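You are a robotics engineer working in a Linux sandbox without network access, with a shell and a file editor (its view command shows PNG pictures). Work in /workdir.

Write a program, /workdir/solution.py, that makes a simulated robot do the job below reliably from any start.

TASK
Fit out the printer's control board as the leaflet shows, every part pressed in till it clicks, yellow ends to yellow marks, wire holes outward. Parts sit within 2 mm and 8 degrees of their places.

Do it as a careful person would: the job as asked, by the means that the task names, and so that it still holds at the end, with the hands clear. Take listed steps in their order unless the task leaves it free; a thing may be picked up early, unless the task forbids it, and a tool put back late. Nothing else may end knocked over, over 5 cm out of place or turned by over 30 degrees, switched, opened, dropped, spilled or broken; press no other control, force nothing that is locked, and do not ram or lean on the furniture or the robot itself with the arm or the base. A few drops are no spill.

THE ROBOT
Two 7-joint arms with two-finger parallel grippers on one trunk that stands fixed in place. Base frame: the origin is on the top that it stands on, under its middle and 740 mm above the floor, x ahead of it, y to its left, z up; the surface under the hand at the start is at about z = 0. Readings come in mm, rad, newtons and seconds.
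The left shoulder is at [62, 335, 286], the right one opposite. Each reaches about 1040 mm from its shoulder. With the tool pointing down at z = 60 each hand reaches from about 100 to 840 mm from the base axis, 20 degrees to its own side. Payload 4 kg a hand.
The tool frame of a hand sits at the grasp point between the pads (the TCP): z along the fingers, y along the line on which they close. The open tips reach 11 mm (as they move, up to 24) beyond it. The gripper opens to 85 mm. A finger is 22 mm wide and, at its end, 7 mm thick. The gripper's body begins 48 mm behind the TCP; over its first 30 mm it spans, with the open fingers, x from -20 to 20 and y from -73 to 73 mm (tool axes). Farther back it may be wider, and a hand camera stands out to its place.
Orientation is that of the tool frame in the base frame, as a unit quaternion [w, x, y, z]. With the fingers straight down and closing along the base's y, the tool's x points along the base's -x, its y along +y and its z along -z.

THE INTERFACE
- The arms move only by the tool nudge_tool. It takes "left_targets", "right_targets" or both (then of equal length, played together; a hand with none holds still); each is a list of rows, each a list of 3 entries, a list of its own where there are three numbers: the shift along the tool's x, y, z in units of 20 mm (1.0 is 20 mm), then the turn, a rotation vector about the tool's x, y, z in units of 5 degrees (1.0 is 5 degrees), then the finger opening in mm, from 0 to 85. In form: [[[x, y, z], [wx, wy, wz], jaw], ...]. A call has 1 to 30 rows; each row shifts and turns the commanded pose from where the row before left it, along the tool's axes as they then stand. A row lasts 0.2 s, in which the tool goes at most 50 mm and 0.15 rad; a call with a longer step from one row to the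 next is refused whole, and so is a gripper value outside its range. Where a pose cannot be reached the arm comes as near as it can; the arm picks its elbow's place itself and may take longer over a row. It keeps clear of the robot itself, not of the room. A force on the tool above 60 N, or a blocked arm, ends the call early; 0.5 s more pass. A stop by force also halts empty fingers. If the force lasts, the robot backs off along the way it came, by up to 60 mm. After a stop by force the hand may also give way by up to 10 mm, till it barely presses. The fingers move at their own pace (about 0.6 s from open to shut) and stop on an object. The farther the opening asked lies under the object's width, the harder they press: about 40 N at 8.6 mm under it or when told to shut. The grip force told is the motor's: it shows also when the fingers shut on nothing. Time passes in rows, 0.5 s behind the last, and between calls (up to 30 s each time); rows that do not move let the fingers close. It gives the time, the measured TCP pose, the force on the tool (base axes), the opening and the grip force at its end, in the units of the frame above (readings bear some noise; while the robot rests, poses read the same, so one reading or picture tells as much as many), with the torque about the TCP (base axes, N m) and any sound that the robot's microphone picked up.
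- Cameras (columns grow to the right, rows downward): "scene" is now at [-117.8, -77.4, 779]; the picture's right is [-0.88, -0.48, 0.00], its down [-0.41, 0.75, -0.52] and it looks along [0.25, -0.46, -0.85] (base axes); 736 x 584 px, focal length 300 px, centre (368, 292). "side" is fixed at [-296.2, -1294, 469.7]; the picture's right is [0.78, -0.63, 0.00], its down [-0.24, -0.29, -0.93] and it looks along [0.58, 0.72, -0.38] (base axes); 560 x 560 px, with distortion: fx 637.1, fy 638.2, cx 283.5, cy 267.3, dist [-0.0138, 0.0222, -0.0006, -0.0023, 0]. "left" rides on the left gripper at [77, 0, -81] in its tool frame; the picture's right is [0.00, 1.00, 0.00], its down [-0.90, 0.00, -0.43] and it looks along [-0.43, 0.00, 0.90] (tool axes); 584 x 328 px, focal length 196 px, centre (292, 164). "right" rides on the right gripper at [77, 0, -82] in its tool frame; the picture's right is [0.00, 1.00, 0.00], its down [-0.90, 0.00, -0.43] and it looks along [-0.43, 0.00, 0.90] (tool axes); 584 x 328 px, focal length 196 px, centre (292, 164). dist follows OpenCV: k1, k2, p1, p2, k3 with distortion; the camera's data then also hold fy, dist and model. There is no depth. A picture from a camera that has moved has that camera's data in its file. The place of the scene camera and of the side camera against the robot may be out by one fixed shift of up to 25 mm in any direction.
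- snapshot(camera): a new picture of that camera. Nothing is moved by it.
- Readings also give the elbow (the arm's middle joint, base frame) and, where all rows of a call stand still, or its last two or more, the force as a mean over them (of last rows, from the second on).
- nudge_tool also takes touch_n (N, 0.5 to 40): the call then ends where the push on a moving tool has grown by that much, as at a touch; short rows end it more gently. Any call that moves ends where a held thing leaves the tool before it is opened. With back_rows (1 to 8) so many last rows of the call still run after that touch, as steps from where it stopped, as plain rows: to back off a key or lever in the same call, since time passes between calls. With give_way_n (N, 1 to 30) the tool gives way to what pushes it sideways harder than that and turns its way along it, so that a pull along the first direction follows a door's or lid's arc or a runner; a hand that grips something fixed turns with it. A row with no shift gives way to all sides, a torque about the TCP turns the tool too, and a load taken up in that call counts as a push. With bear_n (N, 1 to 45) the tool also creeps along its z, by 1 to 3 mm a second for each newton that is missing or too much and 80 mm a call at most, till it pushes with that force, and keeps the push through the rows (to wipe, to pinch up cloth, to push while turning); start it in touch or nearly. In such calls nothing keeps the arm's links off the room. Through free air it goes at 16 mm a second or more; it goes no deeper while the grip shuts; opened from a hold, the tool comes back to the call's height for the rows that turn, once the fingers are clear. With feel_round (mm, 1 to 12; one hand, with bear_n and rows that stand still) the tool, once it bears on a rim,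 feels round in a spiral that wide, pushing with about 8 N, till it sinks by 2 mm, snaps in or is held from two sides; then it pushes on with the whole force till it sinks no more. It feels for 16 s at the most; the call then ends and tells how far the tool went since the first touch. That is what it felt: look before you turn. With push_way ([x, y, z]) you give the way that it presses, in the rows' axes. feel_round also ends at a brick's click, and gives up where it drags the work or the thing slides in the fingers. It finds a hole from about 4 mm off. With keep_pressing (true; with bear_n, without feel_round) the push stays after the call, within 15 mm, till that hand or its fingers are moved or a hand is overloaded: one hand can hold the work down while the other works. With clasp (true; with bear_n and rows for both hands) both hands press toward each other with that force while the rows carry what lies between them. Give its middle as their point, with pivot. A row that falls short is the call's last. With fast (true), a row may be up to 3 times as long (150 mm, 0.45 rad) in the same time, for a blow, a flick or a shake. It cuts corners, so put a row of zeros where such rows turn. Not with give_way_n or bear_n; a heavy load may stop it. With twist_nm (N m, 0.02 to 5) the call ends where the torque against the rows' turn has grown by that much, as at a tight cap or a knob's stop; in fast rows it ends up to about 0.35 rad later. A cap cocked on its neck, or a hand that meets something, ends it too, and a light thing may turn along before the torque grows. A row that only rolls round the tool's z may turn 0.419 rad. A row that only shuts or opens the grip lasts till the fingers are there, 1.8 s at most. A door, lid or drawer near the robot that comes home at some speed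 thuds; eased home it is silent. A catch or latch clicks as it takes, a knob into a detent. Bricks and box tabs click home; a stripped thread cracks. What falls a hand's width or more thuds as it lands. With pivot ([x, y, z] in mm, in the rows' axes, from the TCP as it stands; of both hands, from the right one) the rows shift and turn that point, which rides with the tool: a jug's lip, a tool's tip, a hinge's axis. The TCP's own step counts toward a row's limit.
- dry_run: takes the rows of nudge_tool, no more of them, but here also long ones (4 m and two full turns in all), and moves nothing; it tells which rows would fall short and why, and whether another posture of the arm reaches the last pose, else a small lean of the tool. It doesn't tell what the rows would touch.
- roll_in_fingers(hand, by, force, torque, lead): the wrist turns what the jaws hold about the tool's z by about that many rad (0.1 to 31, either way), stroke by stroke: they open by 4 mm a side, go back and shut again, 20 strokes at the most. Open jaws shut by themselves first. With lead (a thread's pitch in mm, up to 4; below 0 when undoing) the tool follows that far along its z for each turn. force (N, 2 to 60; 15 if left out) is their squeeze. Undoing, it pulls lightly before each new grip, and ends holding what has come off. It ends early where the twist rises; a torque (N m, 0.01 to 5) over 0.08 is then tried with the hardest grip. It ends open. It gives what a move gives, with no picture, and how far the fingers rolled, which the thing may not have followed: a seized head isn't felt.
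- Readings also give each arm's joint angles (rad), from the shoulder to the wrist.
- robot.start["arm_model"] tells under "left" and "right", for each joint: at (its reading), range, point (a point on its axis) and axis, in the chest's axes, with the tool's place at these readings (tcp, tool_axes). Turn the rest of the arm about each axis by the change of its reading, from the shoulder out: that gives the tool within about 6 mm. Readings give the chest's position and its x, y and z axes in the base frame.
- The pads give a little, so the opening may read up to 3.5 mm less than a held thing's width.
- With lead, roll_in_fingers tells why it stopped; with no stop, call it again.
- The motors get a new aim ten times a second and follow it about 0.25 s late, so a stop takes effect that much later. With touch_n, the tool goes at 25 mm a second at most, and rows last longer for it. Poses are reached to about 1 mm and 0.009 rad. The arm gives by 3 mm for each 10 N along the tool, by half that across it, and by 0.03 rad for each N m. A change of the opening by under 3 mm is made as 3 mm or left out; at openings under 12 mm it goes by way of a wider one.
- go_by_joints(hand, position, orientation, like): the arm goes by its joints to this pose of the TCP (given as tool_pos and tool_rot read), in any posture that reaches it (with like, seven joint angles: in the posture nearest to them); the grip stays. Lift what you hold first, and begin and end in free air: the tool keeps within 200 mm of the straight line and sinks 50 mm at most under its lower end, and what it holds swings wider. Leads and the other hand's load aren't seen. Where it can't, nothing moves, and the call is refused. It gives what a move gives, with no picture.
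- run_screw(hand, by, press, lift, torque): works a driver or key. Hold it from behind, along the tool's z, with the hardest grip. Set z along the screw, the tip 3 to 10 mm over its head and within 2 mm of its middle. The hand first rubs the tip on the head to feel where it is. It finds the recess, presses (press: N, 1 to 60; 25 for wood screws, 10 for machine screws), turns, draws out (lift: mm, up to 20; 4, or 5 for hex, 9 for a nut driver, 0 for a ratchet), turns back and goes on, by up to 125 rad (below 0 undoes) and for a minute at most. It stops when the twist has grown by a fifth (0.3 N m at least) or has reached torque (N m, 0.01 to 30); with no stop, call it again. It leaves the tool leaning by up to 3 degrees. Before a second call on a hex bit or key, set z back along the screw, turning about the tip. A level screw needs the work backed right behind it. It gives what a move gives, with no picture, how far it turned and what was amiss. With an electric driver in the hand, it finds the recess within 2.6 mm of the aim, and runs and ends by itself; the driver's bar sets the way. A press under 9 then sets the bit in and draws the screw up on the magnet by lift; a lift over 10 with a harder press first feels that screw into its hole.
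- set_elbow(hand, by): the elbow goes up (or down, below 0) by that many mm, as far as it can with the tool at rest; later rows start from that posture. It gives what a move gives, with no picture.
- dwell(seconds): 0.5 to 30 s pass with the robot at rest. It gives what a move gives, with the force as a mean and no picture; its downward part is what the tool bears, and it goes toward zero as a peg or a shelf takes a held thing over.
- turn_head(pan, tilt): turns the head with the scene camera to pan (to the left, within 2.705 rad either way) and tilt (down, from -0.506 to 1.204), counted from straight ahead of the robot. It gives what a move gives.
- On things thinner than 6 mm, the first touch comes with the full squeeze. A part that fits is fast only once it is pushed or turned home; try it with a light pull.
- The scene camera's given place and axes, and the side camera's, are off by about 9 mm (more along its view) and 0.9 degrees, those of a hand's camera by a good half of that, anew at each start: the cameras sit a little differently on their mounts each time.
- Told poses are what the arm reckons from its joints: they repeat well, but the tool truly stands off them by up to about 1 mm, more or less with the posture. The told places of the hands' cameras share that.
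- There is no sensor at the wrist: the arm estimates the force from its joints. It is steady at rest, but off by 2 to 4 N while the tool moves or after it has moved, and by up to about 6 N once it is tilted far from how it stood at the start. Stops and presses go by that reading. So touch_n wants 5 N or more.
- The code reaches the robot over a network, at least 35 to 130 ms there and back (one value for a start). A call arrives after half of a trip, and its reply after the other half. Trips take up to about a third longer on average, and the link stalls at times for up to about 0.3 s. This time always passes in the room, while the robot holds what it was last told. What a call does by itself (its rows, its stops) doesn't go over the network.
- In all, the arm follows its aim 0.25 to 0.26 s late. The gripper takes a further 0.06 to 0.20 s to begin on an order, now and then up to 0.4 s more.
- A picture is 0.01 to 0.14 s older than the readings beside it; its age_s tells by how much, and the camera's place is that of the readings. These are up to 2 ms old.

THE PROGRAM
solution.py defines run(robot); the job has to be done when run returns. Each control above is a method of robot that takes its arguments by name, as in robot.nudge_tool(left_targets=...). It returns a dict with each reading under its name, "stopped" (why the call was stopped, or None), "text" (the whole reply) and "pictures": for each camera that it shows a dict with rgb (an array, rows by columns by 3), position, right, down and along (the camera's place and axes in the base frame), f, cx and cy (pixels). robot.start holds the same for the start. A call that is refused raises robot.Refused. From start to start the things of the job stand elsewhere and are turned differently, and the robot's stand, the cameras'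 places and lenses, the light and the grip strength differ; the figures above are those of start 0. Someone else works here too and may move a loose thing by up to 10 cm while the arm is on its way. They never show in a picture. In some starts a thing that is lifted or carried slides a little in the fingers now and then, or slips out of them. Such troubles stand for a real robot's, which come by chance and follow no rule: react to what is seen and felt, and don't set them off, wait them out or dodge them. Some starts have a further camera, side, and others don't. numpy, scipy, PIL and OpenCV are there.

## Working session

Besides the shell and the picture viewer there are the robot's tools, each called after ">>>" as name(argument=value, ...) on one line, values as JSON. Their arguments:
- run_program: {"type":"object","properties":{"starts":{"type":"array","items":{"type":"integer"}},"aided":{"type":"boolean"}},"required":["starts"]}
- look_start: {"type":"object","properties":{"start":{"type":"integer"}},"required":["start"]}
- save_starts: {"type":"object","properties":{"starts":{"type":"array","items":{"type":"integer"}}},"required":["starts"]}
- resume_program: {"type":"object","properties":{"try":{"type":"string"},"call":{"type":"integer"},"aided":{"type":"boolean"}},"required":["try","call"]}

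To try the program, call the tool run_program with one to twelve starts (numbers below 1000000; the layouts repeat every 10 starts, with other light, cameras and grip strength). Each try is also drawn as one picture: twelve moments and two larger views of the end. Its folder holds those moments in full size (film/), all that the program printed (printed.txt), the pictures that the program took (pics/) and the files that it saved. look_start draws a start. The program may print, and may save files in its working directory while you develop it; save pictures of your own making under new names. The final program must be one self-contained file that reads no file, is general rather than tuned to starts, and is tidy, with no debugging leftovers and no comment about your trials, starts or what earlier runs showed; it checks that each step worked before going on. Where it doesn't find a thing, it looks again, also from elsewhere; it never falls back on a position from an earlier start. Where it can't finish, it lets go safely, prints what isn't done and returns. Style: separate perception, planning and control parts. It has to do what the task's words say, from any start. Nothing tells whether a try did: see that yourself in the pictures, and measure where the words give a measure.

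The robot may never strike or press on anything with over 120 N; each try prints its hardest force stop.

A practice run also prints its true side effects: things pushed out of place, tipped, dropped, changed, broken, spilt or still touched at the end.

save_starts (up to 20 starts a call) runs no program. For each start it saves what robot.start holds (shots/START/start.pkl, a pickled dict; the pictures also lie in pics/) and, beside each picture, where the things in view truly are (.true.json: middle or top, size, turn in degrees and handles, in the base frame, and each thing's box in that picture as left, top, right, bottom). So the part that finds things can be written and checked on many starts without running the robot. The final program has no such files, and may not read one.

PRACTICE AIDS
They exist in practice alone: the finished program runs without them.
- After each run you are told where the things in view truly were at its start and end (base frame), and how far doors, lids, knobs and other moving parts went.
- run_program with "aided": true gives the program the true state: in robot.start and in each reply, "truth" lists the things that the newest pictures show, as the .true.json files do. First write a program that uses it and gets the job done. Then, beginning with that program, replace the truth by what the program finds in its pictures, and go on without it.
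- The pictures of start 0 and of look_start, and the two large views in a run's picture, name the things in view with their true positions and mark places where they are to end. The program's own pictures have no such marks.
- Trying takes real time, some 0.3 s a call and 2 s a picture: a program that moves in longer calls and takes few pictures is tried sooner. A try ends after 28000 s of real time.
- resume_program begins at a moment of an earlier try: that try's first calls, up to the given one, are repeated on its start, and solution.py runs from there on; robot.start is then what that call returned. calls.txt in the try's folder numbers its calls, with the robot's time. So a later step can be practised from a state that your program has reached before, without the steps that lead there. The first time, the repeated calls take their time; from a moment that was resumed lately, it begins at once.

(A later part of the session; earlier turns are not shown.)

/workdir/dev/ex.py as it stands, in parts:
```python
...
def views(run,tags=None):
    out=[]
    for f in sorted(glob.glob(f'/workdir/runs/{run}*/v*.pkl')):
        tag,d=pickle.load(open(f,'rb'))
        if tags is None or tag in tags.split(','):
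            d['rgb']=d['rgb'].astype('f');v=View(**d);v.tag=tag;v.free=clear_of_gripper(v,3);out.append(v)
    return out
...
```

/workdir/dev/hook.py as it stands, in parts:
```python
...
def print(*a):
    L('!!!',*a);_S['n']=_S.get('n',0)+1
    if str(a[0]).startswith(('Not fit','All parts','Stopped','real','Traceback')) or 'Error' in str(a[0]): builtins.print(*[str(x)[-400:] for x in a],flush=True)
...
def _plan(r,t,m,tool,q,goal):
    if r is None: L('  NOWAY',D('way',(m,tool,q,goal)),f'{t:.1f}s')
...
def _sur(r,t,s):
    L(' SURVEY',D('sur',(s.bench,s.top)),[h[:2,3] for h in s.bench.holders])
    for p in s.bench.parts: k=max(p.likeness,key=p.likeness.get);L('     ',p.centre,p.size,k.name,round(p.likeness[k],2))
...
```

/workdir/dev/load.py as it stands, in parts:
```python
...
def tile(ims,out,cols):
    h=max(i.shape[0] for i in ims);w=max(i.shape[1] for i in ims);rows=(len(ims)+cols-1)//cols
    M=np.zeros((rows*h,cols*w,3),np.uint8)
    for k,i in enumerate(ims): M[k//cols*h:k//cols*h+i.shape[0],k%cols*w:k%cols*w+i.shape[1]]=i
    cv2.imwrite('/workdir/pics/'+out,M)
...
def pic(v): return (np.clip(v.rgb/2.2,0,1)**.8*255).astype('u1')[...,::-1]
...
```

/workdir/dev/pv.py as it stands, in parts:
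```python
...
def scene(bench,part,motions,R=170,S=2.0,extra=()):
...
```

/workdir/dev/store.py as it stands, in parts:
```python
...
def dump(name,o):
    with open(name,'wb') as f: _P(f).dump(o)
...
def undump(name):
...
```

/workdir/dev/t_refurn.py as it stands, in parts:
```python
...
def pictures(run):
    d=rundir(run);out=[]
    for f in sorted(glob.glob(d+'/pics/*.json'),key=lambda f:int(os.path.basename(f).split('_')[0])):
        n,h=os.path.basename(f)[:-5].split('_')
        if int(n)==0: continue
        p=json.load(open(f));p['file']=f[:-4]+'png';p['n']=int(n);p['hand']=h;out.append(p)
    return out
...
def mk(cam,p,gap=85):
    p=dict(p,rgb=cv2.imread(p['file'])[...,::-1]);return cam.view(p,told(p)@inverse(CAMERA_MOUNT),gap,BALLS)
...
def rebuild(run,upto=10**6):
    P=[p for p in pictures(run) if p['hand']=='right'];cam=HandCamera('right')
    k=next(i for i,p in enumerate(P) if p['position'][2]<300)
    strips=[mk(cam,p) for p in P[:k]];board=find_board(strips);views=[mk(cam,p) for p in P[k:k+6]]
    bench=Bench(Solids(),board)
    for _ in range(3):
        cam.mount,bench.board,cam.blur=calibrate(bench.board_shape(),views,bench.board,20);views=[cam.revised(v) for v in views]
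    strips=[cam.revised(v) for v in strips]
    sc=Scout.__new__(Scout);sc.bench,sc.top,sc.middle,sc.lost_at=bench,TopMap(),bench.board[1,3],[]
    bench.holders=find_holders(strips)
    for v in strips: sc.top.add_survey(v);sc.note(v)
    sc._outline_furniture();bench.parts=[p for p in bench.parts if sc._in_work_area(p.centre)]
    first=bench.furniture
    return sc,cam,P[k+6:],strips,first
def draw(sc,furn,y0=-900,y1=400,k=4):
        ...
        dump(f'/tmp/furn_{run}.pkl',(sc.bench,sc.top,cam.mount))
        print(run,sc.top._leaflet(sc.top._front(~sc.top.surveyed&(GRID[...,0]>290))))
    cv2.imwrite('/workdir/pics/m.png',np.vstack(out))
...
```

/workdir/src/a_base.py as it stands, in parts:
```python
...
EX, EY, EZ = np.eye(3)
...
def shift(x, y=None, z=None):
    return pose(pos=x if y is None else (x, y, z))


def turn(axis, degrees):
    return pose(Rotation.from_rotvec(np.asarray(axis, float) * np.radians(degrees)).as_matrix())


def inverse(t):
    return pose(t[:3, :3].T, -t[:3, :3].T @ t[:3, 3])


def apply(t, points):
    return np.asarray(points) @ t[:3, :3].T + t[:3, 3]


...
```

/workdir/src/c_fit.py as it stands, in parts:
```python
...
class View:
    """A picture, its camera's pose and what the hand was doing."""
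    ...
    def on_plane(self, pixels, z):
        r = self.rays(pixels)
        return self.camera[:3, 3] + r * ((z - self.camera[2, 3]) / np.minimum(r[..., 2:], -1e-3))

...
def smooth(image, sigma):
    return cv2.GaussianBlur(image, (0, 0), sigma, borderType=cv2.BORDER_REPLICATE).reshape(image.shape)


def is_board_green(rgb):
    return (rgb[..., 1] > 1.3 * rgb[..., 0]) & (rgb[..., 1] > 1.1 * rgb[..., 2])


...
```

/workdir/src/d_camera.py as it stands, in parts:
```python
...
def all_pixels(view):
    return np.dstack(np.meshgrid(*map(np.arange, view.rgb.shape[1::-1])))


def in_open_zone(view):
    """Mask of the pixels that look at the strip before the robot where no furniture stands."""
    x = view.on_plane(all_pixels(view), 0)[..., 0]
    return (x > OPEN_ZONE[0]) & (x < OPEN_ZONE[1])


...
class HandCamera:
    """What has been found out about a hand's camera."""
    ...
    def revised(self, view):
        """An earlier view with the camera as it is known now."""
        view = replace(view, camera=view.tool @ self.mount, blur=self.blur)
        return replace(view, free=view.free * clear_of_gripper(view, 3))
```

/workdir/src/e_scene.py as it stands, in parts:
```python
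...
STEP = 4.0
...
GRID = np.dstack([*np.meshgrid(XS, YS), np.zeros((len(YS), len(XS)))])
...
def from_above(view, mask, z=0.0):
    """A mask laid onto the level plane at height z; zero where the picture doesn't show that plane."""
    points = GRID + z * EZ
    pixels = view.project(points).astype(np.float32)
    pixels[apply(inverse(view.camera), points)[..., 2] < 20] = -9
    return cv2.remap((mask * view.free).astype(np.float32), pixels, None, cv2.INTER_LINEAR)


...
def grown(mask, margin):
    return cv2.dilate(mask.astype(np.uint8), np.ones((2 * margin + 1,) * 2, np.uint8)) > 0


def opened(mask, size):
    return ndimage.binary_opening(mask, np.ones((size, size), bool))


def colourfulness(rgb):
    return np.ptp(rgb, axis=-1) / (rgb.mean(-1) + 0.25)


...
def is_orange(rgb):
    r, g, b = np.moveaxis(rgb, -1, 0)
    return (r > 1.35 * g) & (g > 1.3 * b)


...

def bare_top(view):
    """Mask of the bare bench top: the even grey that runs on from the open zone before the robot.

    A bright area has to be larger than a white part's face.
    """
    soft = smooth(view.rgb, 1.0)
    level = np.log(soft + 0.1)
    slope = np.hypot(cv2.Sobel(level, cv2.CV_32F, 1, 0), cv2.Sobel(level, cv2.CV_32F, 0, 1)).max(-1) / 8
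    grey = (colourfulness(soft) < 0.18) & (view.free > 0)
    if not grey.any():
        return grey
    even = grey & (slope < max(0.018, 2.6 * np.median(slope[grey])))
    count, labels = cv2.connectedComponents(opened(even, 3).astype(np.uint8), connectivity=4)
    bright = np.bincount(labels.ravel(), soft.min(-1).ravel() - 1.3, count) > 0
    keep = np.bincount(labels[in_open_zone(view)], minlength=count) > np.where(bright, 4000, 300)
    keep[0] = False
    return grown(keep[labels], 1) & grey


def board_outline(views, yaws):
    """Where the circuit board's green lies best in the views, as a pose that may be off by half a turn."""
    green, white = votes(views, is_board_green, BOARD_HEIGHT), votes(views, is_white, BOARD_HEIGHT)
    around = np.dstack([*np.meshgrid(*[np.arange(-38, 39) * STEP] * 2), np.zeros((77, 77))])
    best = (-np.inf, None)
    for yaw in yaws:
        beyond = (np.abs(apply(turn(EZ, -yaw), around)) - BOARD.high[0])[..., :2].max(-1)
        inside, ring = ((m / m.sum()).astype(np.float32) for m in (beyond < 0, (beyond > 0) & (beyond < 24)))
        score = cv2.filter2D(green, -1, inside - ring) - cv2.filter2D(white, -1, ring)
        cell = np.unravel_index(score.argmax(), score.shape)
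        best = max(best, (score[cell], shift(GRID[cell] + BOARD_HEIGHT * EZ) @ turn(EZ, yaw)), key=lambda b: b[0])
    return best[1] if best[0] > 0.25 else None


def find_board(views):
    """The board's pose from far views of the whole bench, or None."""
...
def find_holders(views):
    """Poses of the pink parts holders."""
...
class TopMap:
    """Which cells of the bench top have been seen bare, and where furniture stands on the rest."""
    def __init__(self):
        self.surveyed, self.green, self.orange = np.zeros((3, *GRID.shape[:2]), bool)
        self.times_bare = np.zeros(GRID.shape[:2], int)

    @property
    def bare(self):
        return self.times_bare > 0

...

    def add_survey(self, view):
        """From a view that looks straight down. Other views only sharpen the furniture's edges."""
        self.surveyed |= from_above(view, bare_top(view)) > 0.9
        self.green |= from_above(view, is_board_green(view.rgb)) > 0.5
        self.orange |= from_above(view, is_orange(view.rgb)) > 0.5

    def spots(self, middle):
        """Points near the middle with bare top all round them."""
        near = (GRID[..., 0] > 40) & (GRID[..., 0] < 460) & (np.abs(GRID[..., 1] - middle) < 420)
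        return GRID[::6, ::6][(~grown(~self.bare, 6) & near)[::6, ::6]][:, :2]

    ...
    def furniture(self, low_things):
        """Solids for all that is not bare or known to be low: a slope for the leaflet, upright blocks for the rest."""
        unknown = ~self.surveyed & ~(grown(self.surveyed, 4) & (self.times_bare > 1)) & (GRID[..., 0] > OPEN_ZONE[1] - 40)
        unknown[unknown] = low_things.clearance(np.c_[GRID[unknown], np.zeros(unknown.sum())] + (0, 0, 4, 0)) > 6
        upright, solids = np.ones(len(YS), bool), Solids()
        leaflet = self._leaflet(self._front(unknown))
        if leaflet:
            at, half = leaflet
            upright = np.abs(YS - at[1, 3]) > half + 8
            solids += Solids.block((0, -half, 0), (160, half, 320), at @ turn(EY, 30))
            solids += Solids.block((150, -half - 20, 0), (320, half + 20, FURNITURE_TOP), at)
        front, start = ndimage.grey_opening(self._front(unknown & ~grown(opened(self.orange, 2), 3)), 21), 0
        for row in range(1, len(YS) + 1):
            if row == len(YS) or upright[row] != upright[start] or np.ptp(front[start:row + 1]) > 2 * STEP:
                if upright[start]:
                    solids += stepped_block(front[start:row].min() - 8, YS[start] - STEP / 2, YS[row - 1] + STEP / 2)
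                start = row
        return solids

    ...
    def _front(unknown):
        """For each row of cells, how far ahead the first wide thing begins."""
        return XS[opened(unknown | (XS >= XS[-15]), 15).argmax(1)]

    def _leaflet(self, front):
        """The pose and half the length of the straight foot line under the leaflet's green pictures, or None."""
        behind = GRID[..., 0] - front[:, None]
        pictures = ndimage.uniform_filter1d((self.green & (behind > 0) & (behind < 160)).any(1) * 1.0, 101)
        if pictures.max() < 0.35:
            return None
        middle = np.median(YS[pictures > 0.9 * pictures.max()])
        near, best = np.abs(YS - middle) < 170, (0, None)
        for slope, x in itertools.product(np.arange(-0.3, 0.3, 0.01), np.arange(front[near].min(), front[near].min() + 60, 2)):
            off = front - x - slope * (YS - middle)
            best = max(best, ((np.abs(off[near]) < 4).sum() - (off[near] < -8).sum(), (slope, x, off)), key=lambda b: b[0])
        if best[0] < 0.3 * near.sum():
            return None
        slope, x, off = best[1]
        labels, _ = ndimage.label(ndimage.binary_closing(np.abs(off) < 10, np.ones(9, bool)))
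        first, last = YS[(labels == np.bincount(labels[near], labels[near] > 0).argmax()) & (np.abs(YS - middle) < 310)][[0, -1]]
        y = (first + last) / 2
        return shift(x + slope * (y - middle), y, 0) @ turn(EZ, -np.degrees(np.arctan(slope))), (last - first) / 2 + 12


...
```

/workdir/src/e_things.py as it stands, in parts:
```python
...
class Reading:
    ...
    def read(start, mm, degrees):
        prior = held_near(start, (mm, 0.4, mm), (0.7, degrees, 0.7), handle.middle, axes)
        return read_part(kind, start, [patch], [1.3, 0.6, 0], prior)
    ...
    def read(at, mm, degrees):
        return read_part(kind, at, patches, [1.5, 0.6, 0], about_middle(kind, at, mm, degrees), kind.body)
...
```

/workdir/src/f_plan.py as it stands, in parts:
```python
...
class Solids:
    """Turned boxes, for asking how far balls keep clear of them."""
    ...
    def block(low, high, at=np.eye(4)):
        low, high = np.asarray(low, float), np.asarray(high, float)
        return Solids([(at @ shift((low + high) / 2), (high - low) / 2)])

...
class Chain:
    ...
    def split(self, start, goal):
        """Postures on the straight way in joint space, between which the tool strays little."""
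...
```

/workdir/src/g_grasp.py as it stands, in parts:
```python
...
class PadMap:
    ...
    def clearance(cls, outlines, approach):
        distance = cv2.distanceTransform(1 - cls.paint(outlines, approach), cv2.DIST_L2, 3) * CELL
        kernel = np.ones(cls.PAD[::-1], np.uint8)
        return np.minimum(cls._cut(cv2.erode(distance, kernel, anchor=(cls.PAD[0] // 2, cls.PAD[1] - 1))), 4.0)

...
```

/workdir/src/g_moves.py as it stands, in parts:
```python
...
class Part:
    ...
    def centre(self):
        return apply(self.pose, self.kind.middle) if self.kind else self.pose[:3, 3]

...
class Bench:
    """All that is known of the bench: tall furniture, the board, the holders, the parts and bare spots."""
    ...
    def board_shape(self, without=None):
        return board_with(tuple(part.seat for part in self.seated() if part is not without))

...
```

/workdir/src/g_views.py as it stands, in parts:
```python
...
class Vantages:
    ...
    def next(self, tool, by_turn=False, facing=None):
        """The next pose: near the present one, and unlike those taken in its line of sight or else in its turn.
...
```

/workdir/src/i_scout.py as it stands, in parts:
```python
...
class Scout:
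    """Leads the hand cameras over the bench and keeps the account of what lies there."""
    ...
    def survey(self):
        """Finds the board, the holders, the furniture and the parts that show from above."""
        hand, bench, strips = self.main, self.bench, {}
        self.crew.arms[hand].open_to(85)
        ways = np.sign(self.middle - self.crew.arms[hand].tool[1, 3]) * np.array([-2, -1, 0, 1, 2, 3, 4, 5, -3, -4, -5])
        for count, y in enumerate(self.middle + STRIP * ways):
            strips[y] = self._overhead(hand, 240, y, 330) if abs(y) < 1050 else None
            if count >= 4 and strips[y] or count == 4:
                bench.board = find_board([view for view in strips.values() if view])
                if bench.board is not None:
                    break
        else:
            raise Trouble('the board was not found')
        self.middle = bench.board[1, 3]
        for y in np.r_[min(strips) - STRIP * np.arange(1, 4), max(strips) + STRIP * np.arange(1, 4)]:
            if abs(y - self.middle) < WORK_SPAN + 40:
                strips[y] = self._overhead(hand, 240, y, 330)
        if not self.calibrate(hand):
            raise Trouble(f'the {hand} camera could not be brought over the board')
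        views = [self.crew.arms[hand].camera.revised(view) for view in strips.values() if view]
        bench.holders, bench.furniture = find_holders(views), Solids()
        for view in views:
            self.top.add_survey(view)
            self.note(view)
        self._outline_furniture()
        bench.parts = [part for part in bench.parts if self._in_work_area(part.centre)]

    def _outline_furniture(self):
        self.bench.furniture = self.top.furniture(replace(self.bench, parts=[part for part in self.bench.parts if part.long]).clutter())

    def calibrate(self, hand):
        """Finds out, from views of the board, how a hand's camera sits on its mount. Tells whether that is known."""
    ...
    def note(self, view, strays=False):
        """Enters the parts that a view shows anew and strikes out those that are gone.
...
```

View /workdir/pics/m.png

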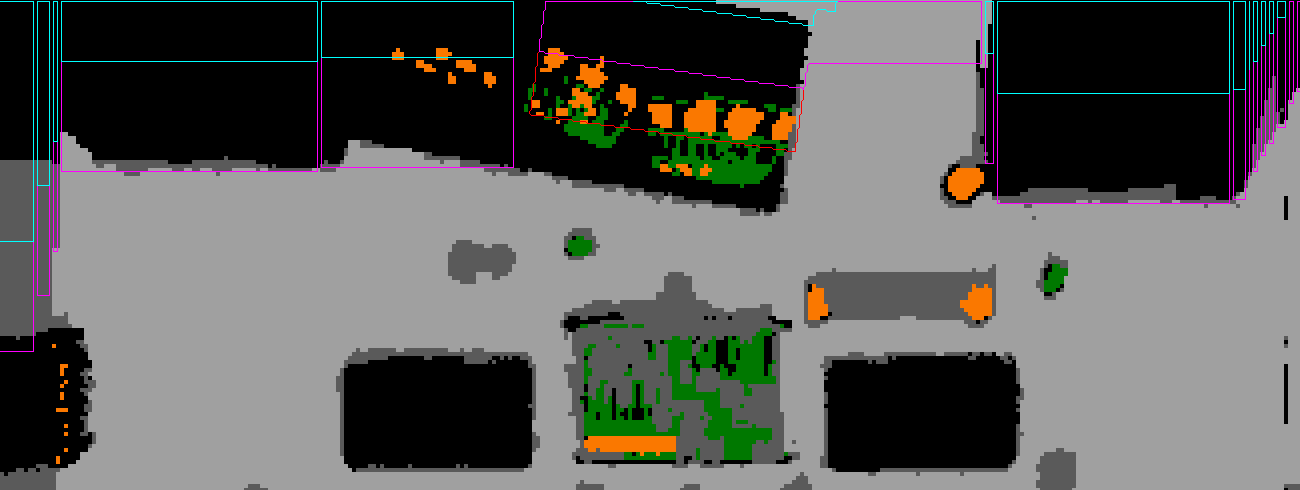

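```bash
cd /workdir; cat > dev/t_sv142.py <<'E'
from t_refurn import *
sc,cam,rest,strips,first=rebuild(sys.argv[1])
ims=[]
for v in strips:
    b=bare_top(v);im=pic(v).copy();cs,_=cv2.findContours(b.astype('u1'),cv2.RETR_LIST,cv2.CHAIN_APPROX_NONE);cv2.drawContours(im,cs,-1,(0,0,255),1);im[b]=im[b]*(1,1,.6)
    cv2.putText(im,str(v.camera[:3,3].round()),(4,16),0,.5,(0,255,255),1);ims.append(im)
tile(ims,'m.png',3)
E
dev/py dev/t_sv142.py 43.142; python3 - <<'E'
import json,glob
for f in glob.glob('/workdir/shots/2/pics/*scene.true.json'):
    for t in json.load(open(f)):
        if t['name'] in('thing','leaflet'): print(t)
E
grep -n "def find_blobs" -A42 src/e_things.py; grep -n "def likeness" -A10 src/e_things.py
```

```text
76:def find_blobs(view, bare, holders, shape, board, read, strays):
77-    """Patches of the size of a part that lie amid the bare top and the holders; with `strays` also on the board.
78-
79-    `read` masks the parts that are known already, so that one which touches them shows by itself.
80-    """
81-    hue = hue_classes(view, bare)
82-    hue[paper(view, (hue == WHITE) & (view.free > 0) & ~cover(view, [apply(board, shape.outline)], 3))] = -1
83-    on_holder = cover(view, [apply(at, HOLDER.outline) for at in holders], 3)
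84-    on_board = cover(view, apply(board, np.vstack([shape.corners, PLATE.corners[1:]])), 3)
85-    holder_tops = cover(view, [apply(at, HOLDER.corners[0, 1::2]) for at in holders])
86-    hue[on_holder & (hue == RED) & (view.rgb[..., 0] < np.maximum(2.5 * view.rgb[..., 1], 0.7))] = -1
87-    hue[grown(on_board, 3) & (hue == GREEN) & (view.rgb[..., 1] - view.rgb[..., 2] < 0.4)] = -1
88-    usable = (view.free > 0) & ~read & (~on_board | (strays and foreign_hues(view, hue, shape, board)))
89-    coloured = opened((hue >= 0) & usable, 2)
90-    fans = grown(opened(hue == ORANGE, 4), int(17 * view.f / view.camera[2, 3])) & (view.rgb.max(-1) < 0.5) & usable
91-    ground = bare | on_holder | on_board | cover(view, apply(board, PLATE.corners))
92-    cut = grown(np.pad(view.free[1:-1, 1:-1], 1) == 0, 1)
93-    count, labels, stats, _ = cv2.connectedComponentsWithStats(grown(coloured | fans, 1).astype(np.uint8))
94-    blobs, view = [], replace(view, free=view.free * ~read)
95-    for label in range(1, count):
96-        x, y, w, h, _ = stats[label]
97-        window = np.array([max(x - 12, 0), max(y - 12, 0), x + w + 12, y + h + 12])
98-        patch = crop(labels, window) == label
99-        pixels = np.argwhere(patch & crop(coloured, window))[:, ::-1] + window[:2]
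100-        ring = grown(patch, 10) & ~grown(patch, 4) & (crop(view.free, window) > 0)
101-        if len(pixels) < 12:
102-            continue
103-        z = 9 + (BOARD_HEIGHT + 3 if on_board[pixels[:, 1], pixels[:, 0]].mean() > 0.6 else
104-                 HOLDER.high[0, 2] if holder_tops[pixels[:, 1], pixels[:, 0]].mean() > 0.8 else 0)
105-        (x, y), size, angle = cv2.minAreaRect(view.on_plane(pixels, z)[:, :2].astype(np.float32))
106-        hues = np.bincount(hue[pixels[:, 1], pixels[:, 0]], minlength=7) / len(pixels)
107-        longest, open_share = 260 if hues[ORANGE] > 0.7 else LONGEST_SMALL_PART, 0.55 if hues[WHITE] > 0.7 else 0.1
108-        if min(size) > 3.5 and 9 < max(size) < longest and crop(ground, window)[ring].sum() > open_share * ring.sum():
109-            blobs.append(Blob(view, pixels, shift(x, y, z) @ turn(EZ, angle + 90 * (size[0] > size[1])), np.sort(size), hues,
110-                              not cut[pixels[:, 1], pixels[:, 0]].any()))
111-    return blobs
112-
113-
114-def crossing(blobs):
115-    """Where the lines of sight to the blobs meet, kept near the bench top."""
116-    matrix, vector = np.diag([1e-4, 1e-4, 0.03]), np.diag([1e-4, 1e-4, 0.03]) @ blobs[0].pose[:3, 3]
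117-    for blob in blobs:
118-        eye = blob.view.camera[:3, 3]
40:    def likeness(self, kind):
41-        """From 0 to 1."""
42-        if (kind is BRIDGE) != (self.size[1] > LONGEST_SMALL_PART) and (self.whole or kind is not BRIDGE):
43-            return 0.0
44-        return max(np.sqrt(self.hues * usual / 100).sum() for usual in USUAL_HUES[kind])
45-
46-
47-def hue_classes(view, bare):
48-    """For each pixel its hue; -1 for grey and for the holders' pink."""
49-    soft = smooth(view.rgb, 0.6)
50-    angle = cv2.cvtColor(soft, cv2.COLOR_RGB2HSV)[..., 0]Traceback (most recent call last):
  File "<stdin>", line 4, in <module>
TypeError: string indices must be integers, not 'str'
```

View /workdir/pics/m.png

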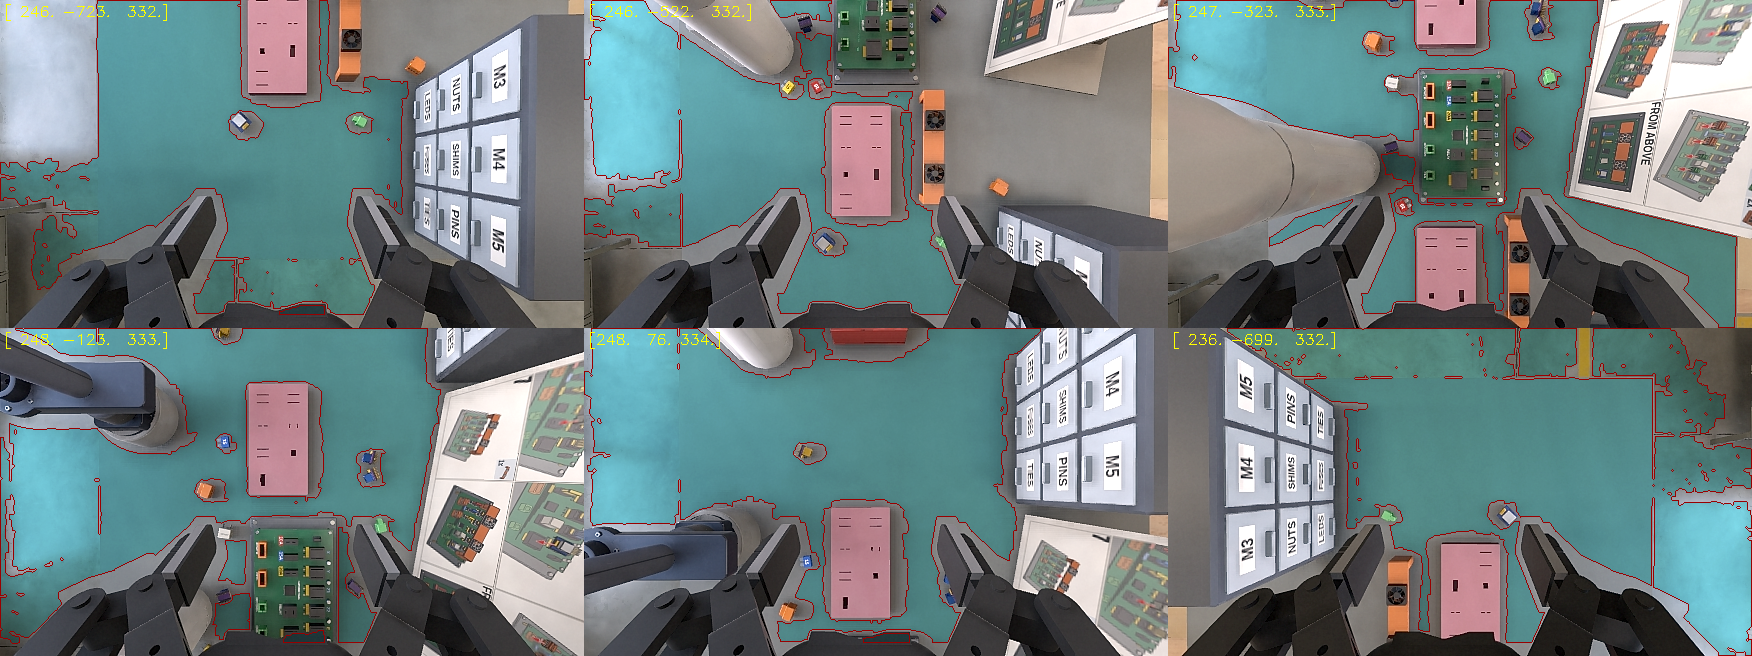

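```bash
cd /workdir; python3 - <<'E'
import json,glob
seen={}
for d in sorted(glob.glob('/workdir/shots/*')):
    s=int(d.split('/')[-1])%10
    for f in glob.glob(d+'/pics/*.true.json'):
        j=json.load(open(f));j=j if isinstance(j,list) else next(v for v in j.values() if isinstance(v,list))
        for t in j:
            if t['name'] in('thing','leaflet'): seen[(s,t['name'],round(t['centre'][1],-1))]={k:t[k] for k in t if k not in('box','name')}
for k in sorted(seen): print(k,seen[k])
E
cat dev/store.py; cat > dev/t_cache.py <<'E'
from t_refurn import *
for run in sys.argv[1:]:
    try:
        P=[p for p in pictures(run) if p['hand']=='right'];cam=HandCamera('right')
        k=next(i for i,p in enumerate(P) if p['position'][2]<300)
        strips=[mk(cam,p) for p in P[:k]];board=find_board(strips);views=[mk(cam,p) for p in P[k:k+6]]
        for _ in range(2):
            cam.mount,board,cam.blur=calibrate(Bench(Solids(),board).board_shape(),views,board,20);views=[cam.revised(v) for v in views]
        strips=[cam.revised(v) for v in strips]
        pickle.dump(([v.__dict__ for v in strips],board,find_holders(strips),cam.__dict__,P[k+6]['n']),open(f'/tmp/sv_{run}.pkl','wb'))
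    except Exception as e: print(run,e)
E
R=$(ls -d runs/04[0-3]_start* | sed -e 's/runs\/0//' -e 's/_start/./'); echo $R | wc -w; df -h /tmp | tail -1; (echo $R | xargs -n 6 -P 2 dev/py dev/t_cache.py > /tmp/cache.txt 2>&1 &)
```

```text
(0, 'thing', -20.0) {'centre': [555.0, -20.0, 83.0], 'size': [249.0, 170.0, 165.0], 'yaw': 90.0, 'tilt': 0, 'foot_top_z': [0.0, 165.0]}
(1, 'thing', -70.0) {'centre': [505.0, -70.0, 83.0], 'size': [249.0, 170.0, 165.0], 'yaw': 90.0, 'tilt': 0, 'foot_top_z': [0.0, 165.0]}
(2, 'leaflet', -190.0) {'centre': [555.0, -186.0, 133.0], 'size': [420.0, 193.0, 265.0], 'yaw': -100.0, 'tilt': 0, 'foot_top_z': [0.0, 265.0]}
(2, 'thing', -720.0) {'centre': [525.0, -720.0, 83.0], 'size': [249.0, 170.0, 165.0], 'yaw': 90.0, 'tilt': 0, 'foot_top_z': [0.0, 165.0]}
(3, 'leaflet', -90.0) {'centre': [538.0, -89.0, 133.0], 'size': [420.0, 193.0, 265.0], 'yaw': -85.0, 'tilt': 0, 'foot_top_z': [0.0, 265.0]}
(3, 'thing', -620.0) {'centre': [524.0, -620.0, 83.0], 'size': [249.0, 170.0, 165.0], 'yaw': 90.0, 'tilt': 0, 'foot_top_z': [0.0, 165.0]}
(4, 'leaflet', -110.0) {'centre': [498.0, -106.0, 133.0], 'size': [420.0, 193.0, 265.0], 'yaw': -91.0, 'tilt': 0, 'foot_top_z': [0.0, 265.0]}
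(4, 'thing', -620.0) {'centre': [525.0, -620.0, 83.0], 'size': [249.0, 170.0, 165.0], 'yaw': 90.0, 'tilt': 0, 'foot_top_z': [0.0, 165.0]}
(5, 'thing', -70.0) {'centre': [505.0, -70.0, 83.0], 'size': [249.0, 170.0, 165.0], 'yaw': 90.0, 'tilt': 0, 'foot_top_z': [0.0, 165.0]}
(6, 'thing', -70.0) {'centre': [505.0, -70.0, 83.0], 'size': [249.0, 170.0, 165.0], 'yaw': 90.0, 'tilt': 0, 'foot_top_z': [0.0, 165.0]}
(7, 'leaflet', -140.0) {'centre': [549.0, -145.0, 133.0], 'size': [420.0, 193.0, 265.0], 'yaw': -96.0, 'tilt': 0, 'foot_top_z': [0.0, 265.0]}
(7, 'thing', -620.0) {'centre': [525.0, -620.0, 83.0], 'size': [249.0, 170.0, 165.0], 'yaw': 90.0, 'tilt': 0, 'foot_top_z': [0.0, 165.0]}
(8, 'leaflet', -240.0) {'centre': [549.0, -237.0, 133.0], 'size': [420.0, 193.0, 265.0], 'yaw': -89.0, 'tilt': 0, 'foot_top_z': [0.0, 265.0]}
(8, 'thing', -620.0) {'centre': [524.0, -620.0, 83.0], 'size': [249.0, 170.0, 165.0], 'yaw': 90.0, 'tilt': 0, 'foot_top_z': [0.0, 165.0]}
(9, 'leaflet', -160.0) {'centre': [541.0, -163.0, 133.0], 'size': [420.0, 193.0, 265.0], 'yaw': -94.0, 'tilt': 0, 'foot_top_z': [0.0, 265.0]}
import pickle,weakref,io,os
_RGB={}
def _named():
    N={}
    for k in KINDS:
        N[id(k)]=('kind',k.name);N[id(k.shape)]=('shape',k.name);N[id(k.body)]=('body',k.name)
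        for i,h in enumerate(k.handles): N[id(h)]=('handle',k.name,i)
    return N
class _P(pickle.Pickler):
    N=_named()
    def persistent_id(s,o):
        if id(o) in s.N: return s.N[id(o)]
        if isinstance(o,View):
            e=_RGB.get(id(o.rgb))
            if e and e[1]() is o.rgb:
                return ('view',e[0],o.camera,o.blur,np.packbits(o.free>0))
        if isinstance(o,(Part,Bench,Seat,Move,Grasp,Solids,Blob,Reading,Motion,Chain,TopMap)): 
            return None
    def reducer_override(s,o):
        if isinstance(o,type) and o.__name__ in globals() and globals()[o.__name__] is o and o.__name__ not in('Rotation',): return (eval,('__import__("load").'+o.__name__,))
        return NotImplemented
def dump(name,o):
    with open(name,'wb') as f: _P(f).dump(o)
def getview(d,n):
    m=pickle.load(open(f'{d}/v{n:03d}.pkl','rb'));g=m.pop('grey');tr=m.pop('truth');tag=m.pop('tag')
    m['rgb']=np.float32(cv2.imdecode(m['rgb'],1))/np.float32(g);m['free']=np.unpackbits(m['free'])[:328*584].reshape(328,584).astype('f')
    v=View(**m);v.n=n;v.truth=tr;v.tag=tag;return v
def undump(name):
    d=os.path.dirname(name);K={k.name:k for k in KINDS}
    class U(pickle.Unpickler):
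        def persistent_load(s,p):
            if p[0]=='view':
                v=getview(d,p[1]);v.camera,v.blur=p[2:4];v.free=np.unpackbits(p[4])[:328*584].reshape(328,584).astype('f');return v
            k=K[p[1]];return k if p[0]=='kind' else k.handles[p[2]] if p[0]=='handle' else getattr(k,p[0])
    return U(open(name,'rb')).load()
48
/dev/vda        252G   22G   60G  27% /
```

```bash
cd /workdir; cat > dev/t_lf.py <<'E'
from load import *
TRUE={2:(555,-186.5,-100),3:(538,-89,-85),4:(498,-106,-91),7:(549,-145,-96),8:(549,-237,-89),9:(541,-163,-94)}
def leaf(f):
    at,half=f.items[0]
    if abs(at[2,2]-1)<1e-3: return None
    return at@shift(-80,0,-160)@turn(EY,-30),half[1]
def err(lf,s,ref=None):
    """how far the model lies inside the truth: foot at -y end, foot at +y end, -y end, +y end"""
    if lf is None: return None
    if s%10 in TRUE: x,y,a=TRUE[s%10];T=shift(x,y,0)@turn(EZ,a+90)@shift(-96.5,0,0)
    elif ref: T=ref[0]
    else: return None
    e=apply(inverse(T)@lf[0],[(0,-lf[1],0),(0,lf[1],0)]);return np.array([e[0,0],e[1,0],e[0,1]+210,210-e[1,1]])
if __name__=='__main__':
  for d in sorted(glob.glob('/workdir/runs/04[01]_start*'),key=lambda d:int(d.split('start')[1])%10):
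    s=int(d.split('start')[1]);F=sorted(glob.glob(d+'/d*_sur.pkl')+glob.glob(d+'/d*_plan.pkl'))
    L=[leaf(undump(f)[0].furniture) for f in F[::2]];ref=next((l for l in L if l),None)
    E=np.array([err(l,s,ref) for l in L if l]).round(0)
    print(s,'none',sum(l is None for l in L),'of',len(L),*(('first',E[0],'max',E.max(0),'min',E.min(0)) if len(E) else ()))
E
dev/py dev/t_lf.py; ls /tmp/sv_* | wc -l
```

```text
120 none 0 of 14 first [  0.  -0. -16. -16.] max [ 3. 12. -9. 48.] min [  0.  -0. -17. -16.]
121 none 0 of 15 first [  0.  -0. -12. -12.] max [ 20.  -0.  -7. -12.] min [  0. -10. -12. -13.]
111 none 0 of 15 first [  0.  -0. -18. -18.] max [  6.   9.  -6. -14.] min [  0.  -1. -18. -18.]
102 none 0 of 13 first [ -4. -11. -14. -22.] max [  5.  -1. -12. -22.] min [ -8. -11. -16. -24.]
82 none 0 of 14 first [  3. -13. -17. -23.] max [  6.  -2.  -9. -19.] min [ -1. -13. -17. -28.]
112 none 0 of 13 first [  2.  -5.  -4. -16.] max [  8.  -4.  -4. -16.] min [  2.  -5. -12. -16.]
113 none 0 of 17 first [ -7.   0. -12. -16.] max [  0.   4.  -8. -15.] min [ -7.  -1. -13. -16.]
83 none 0 of 15 first [ -4.  -5. -12. -16.] max [ 2. -1. -9. 16.] min [ -4.  -8. -13. -16.]
103 none 0 of 15 first [-10.  -7. -12. -20.] max [ -0.  -1.  -8. -16.] min [-10.  -7. -12. -20.]
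114 none 0 of 16 first [ -7.   3. -14. -14.] max [  6.   3. -14. 330.] min [ -7. -10. -18. -14.]
104 none 0 of 17 first [ -7.  -5. -14. -14.] max [ 14.  13.   2. 334.] min [ -7.  -9. -18. -14.]
115 none 0 of 15 first [  0.  -0. -16. -16.] max [  5.  15. -12.  -8.] min [ -5.  -0. -16. -20.]
85 none 0 of 15 first [  0.  -0. -16. -16.] max [  4.   4. -12. 112.] min [  0.  -1. -16. -16.]
105 none 0 of 15 first [  0.   0. -16. -16.] max [  8.   8. -16.  -8.] min [  0.   0. -20. -16.]
86 none 0 of 15 first [ 0.  0. -4. -4.] max [ 4. 22.  0. -4.] min [ -1.  -1.  -4. -28.]
116 none 0 of 15 first [  0.  -0. -24. -24.] max [  9.   3. -20.  -4.] min [  0.  -5. -24. -24.]
106 none 0 of 14 first [ 0.  0. -8. -8.] max [ 4. 18. -8. -8.] min [ -1.  -1. -12. -24.]
117 none 0 of 13 first [ -2. -13. -20.  -8.] max [  6.  -1. -15.  -4.] min [ -4. -13. -20.  -8.]
107 none 0 of 13 first [ -0.  -2. -15.  -9.] max [  7.   3. -11.  -5.] min [ -0.  -2. -19.  -9.]
87 none 0 of 13 first [  6.  -5. -15. -13.] max [  7.  -0. -11.  -5.] min [  5.  -5. -15. -13.]
108 none 0 of 14 first [ -5.  -2. -63. -17.] max [  8.   1. -15. -13.] min [ -5.  -6. -95. -17.]
118 none 0 of 14 first [ -6.  -7. -15. -13.] max [  6.   0. -11.  -9.] min [ -6.  -9. -15. -13.]
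119 none 0 of 14 first [  5.   1. -18.  -6.] max [  9.   1. -13.  -6.] min [  5.   0. -18.  -7.]
129 none 0 of 15 first [ -7.   2. -18. -10.] max [  3.   3. -18.  -6.] min [ -7.  -2. -18. -10.]
0
ls: cannot access '/tmp/sv_*': No such file or directory
```

```bash
cd /workdir; cat dev/t_replan.py | head -30; sleep 200; cat /tmp/cache.txt; ls /tmp/sv_* | wc -l
```

```text
from load import *
import sys
# replan dumps and compare with the old plan
def desc(P,m):
    if m is None: return 'none'
    return f'{m.hand[0]} h{P.kind.handles.index(m.grasp.handle)} t{tilt_of(m.start@m.grasp.tool):.0f}>{tilt_of(m.end@m.grasp.tool):.0f} c{m.cost:.1f} {np.round(m.grasp.margins,1)} '+('SEAT' if m.seat else f'up{m.end[2,:3].round(1)}')
n=0
for r in sys.argv[1:]:
    r,_,ks=r.partition(':')
    for f in sorted(glob.glob(rundir(r)+'/d*_plan.pkl')):
        k=int(os.path.basename(f)[1:4])
        if ks and str(k) not in ks.split(','): continue
        bench,motions,costs,part,seat,m=undump(f)
        t=time.time();P=MovePlanner(bench,motions,costs,part,seat);m2=P.next_move();n+=1
        a=desc(P,m2)
        try: b=desc(P,m)
        except ValueError: b=f'{m.hand[0]} h? t{tilt_of(m.start@m.grasp.tool):.0f}>{tilt_of(m.end@m.grasp.tool):.0f} c{m.cost:.1f} '+('SEAT' if m.seat else '')
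        if ks or m is None or m2 is None or abs(m.cost-m2.cost)>0.7: print(r,k,seat.label,b,' => ',a,f'{time.time()-t:.1f}s')
print(n)
27
```

```bash
cd /workdir; cp -r src /workdir/dev/src_042; python3 - <<'E'
import re
p='src/e_scene.py';s=open(p).read()
old=s[s.index('def bare_top(view):'):s.index('def board_outline')]
new='''def even_greys(view):
    """The picture smoothed, the mask of its grey, and labels for the even areas of that grey."""
    soft = smooth(view.rgb, 1.0)
    level = np.log(soft + 0.1)
    slope = np.hypot(cv2.Sobel(level, cv2.CV_32F, 1, 0), cv2.Sobel(level, cv2.CV_32F, 0, 1)).max(-1) / 8
    grey = (colourfulness(soft) < 0.18) & (view.free > 0)
    even = grey & (slope < max(0.018, 2.6 * np.median(slope[grey]) if grey.any() else 0))
    return soft, grey, cv2.connectedComponents(opened(even, 3).astype(np.uint8), connectivity=4)[1]


def bare_top(view):
    """Mask of the bare bench top: the even grey that runs on from the open zone before the robot.

    A bright area has to be larger than a white part's face.
    """
    soft, grey, labels = even_greys(view)
    bright = np.bincount(labels.ravel(), soft.min(-1).ravel() - 1.3) > 0
    keep = np.bincount(labels[in_open_zone(view)], minlength=len(bright)) > np.where(bright, 4000, 300)
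    keep[0] = False
    return grown(keep[labels], 1) & grey


def more_top(view, known):
    """Mask of the even areas of the top's own grey of which a good share lies on cells that are known to be bare."""
    soft, grey, labels = even_greys(view)
    cells = np.float32((view.on_plane(all_pixels(view), 0)[..., :2] - GRID[0, 0, :2]) / STEP)
    on_known = cv2.remap(known.astype(np.uint8), cells, None, cv2.INTER_NEAREST)
    area, shared, light = (np.bincount(labels.ravel(), weight) for weight in (None, on_known.ravel(), soft.mean(-1).ravel()))
    keep = (shared > np.maximum(0.25 * area, 300)) & (light > 0.7 * area) & (light < 1.25 * area)
    keep[0] = False
    return grown(keep[labels], 1) & grey


'''
s=s.replace(old,new)
old=s[s.index('    def add_survey(self, view):'):s.index('    def spots(self')]
new='''    def add_survey(self, views):
        """From views that look straight down. Other views only sharpen the edges of upright furniture."""
        for view in views:
            self.surveyed |= from_above(view, bare_top(view)) > 0.9
            self.green |= from_above(view, is_board_green(view.rgb)) > 0.5
            self.orange |= from_above(view, is_orange(view.rgb)) > 0.5
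        for view in views + views[::-1]:
            self.surveyed |= from_above(view, more_top(view, self.surveyed)) > 0.9

'''
s=s.replace(old,new)
s=s.replace('''        self.times_bare = np.zeros(GRID.shape[:2], int)
''','''        self.times_bare, self.leaflet = np.zeros(GRID.shape[:2], int), None
''')
s=s.replace('''        leaflet = self._leaflet(self._front(unknown))
        if leaflet:
            at, half = leaflet
''','''        self.leaflet = self.leaflet or self._find_leaflet(self._front(unknown))
        if self.leaflet:
            at, half = self.leaflet
''').replace('def _leaflet(self, front)','def _find_leaflet(self, front)')
open(p,'w').write(s)
p='src/i_scout.py';s=open(p).read()
s=s.replace('''        for view in views:
            self.top.add_survey(view)
            self.note(view)
''','''        self.top.add_survey(views)
        for view in views:
            self.note(view)
''')
open(p,'w').write(s)
E
grep -n "def on_plane" -A8 src/*.py
sed -i 's/for v in strips: sc.top.add_survey(v);sc.note(v)/sc.top.add_survey(strips);[sc.note(v) for v in strips]/; s/sc.top._leaflet(/sc.top._find_leaflet(/' dev/t_refurn.py
cat > dev/t_svall.py <<'E'
from t_refurn import *
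from t_lf import TRUE,err
CAB={0:[(555,-20),(555,-920)],1:[(505,-70),(505,-970)],2:[(525,-720),(555,180)],3:[(524,-620),(554,280)]}
for k in (5,6):CAB[k]=CAB[1]
for k in (4,7,8,9):CAB[k]=CAB[3]
def truth(s,lf):
    T=Solids()
    for x,y in CAB[s%10]: T+=Solids.block((x-85,y-124.5,0),(x+85,y+124.5,165))
    if s%10 in TRUE: x,y,a=TRUE[s%10];T+=Solids.block((-96.5,-210,0),(96.5,210,265),shift(x,y,0)@turn(EZ,a+90))
    elif lf: T+=Solids.block((0,-lf[1]+12,0),(193,lf[1]-12,265),lf[0])
    return T
def survey(run):
    V,board,holders,cam,n=pickle.load(open(f'/tmp/sv_{run}.pkl','rb'));V=[View(**v) for v in V]
    bench=Bench(Solids(),board,holders);sc=Scout.__new__(Scout);sc.bench,sc.top,sc.middle,sc.lost_at=bench,TopMap(),board[1,3],[]
    sc.top.add_survey(V)
    for v in V: sc.note(v)
    sc._outline_furniture();return sc,V
if __name__=='__main__':
  ims=[]
  for run in sys.argv[2:]:
    s=int(run.split('.')[1]);sc,V=survey(run);T=truth(s,sc.top.leaflet)
    g=np.dstack([GRID[...,:2],np.full(GRID.shape[:2],12),np.zeros(GRID.shape[:2])]);t=T.clearance(g);m=sc.bench.furniture.clearance(g)
    old=np.any([from_above(v,bare_top(v))>0.9 for v in V],0);zone=(np.abs(GRID[...,1]-sc.middle)<560)&(GRID[...,0]<540)
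    e=err(sc.top.leaflet,s,sc.top.leaflet)
    print(run,'added',(sc.top.surveyed&~old&zone).sum(),'wrongly',(sc.top.surveyed&~old&zone&(t<-8)).sum(),'old wrongly',(old&zone&(t<-8)).sum(),'false furn',((m<0)&(t>25)&zone&(GRID[...,0]<480)).sum(),'missed depth',m[(t<-1)&zone].max().round(),'leaflet',None if e is None else e.round(),'long',[p.centre[:2].round() for p in sc.bench.parts if p.long],flush=True)
    im=draw(sc,sc.bench.furniture,max(sc.middle-600,-1100),max(sc.middle-600,-1100)+1200,2).copy();cv2.putText(im,run,(4,190),0,.5,(0,255,255),1);ims.append(im)
  tile(ims,sys.argv[1],3)
E
sleep 60; cat /tmp/cache.txt; ls /tmp/sv_* | wc -l; pgrep -f t_cache | wc -l
```

```text
src/c_fit.py:37:    def on_plane(self, pixels, z):
src/c_fit.py-38-        r = self.rays(pixels)
src/c_fit.py-39-        return self.camera[:3, 3] + r * ((z - self.camera[2, 3]) / np.minimum(r[..., 2:], -1e-3))
src/c_fit.py-40-
src/c_fit.py-41-    def window(self, points, margin):
src/c_fit.py-42-        """The pixel box (left, top, right, bottom) around these points."""
src/c_fit.py-43-        uv = self.project(points)
src/c_fit.py-44-        size = self.rgb.shape[1::-1]
src/c_fit.py-45-        low = np.clip(np.floor(uv.min(0)) - margin, 0, size)
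42
3
```

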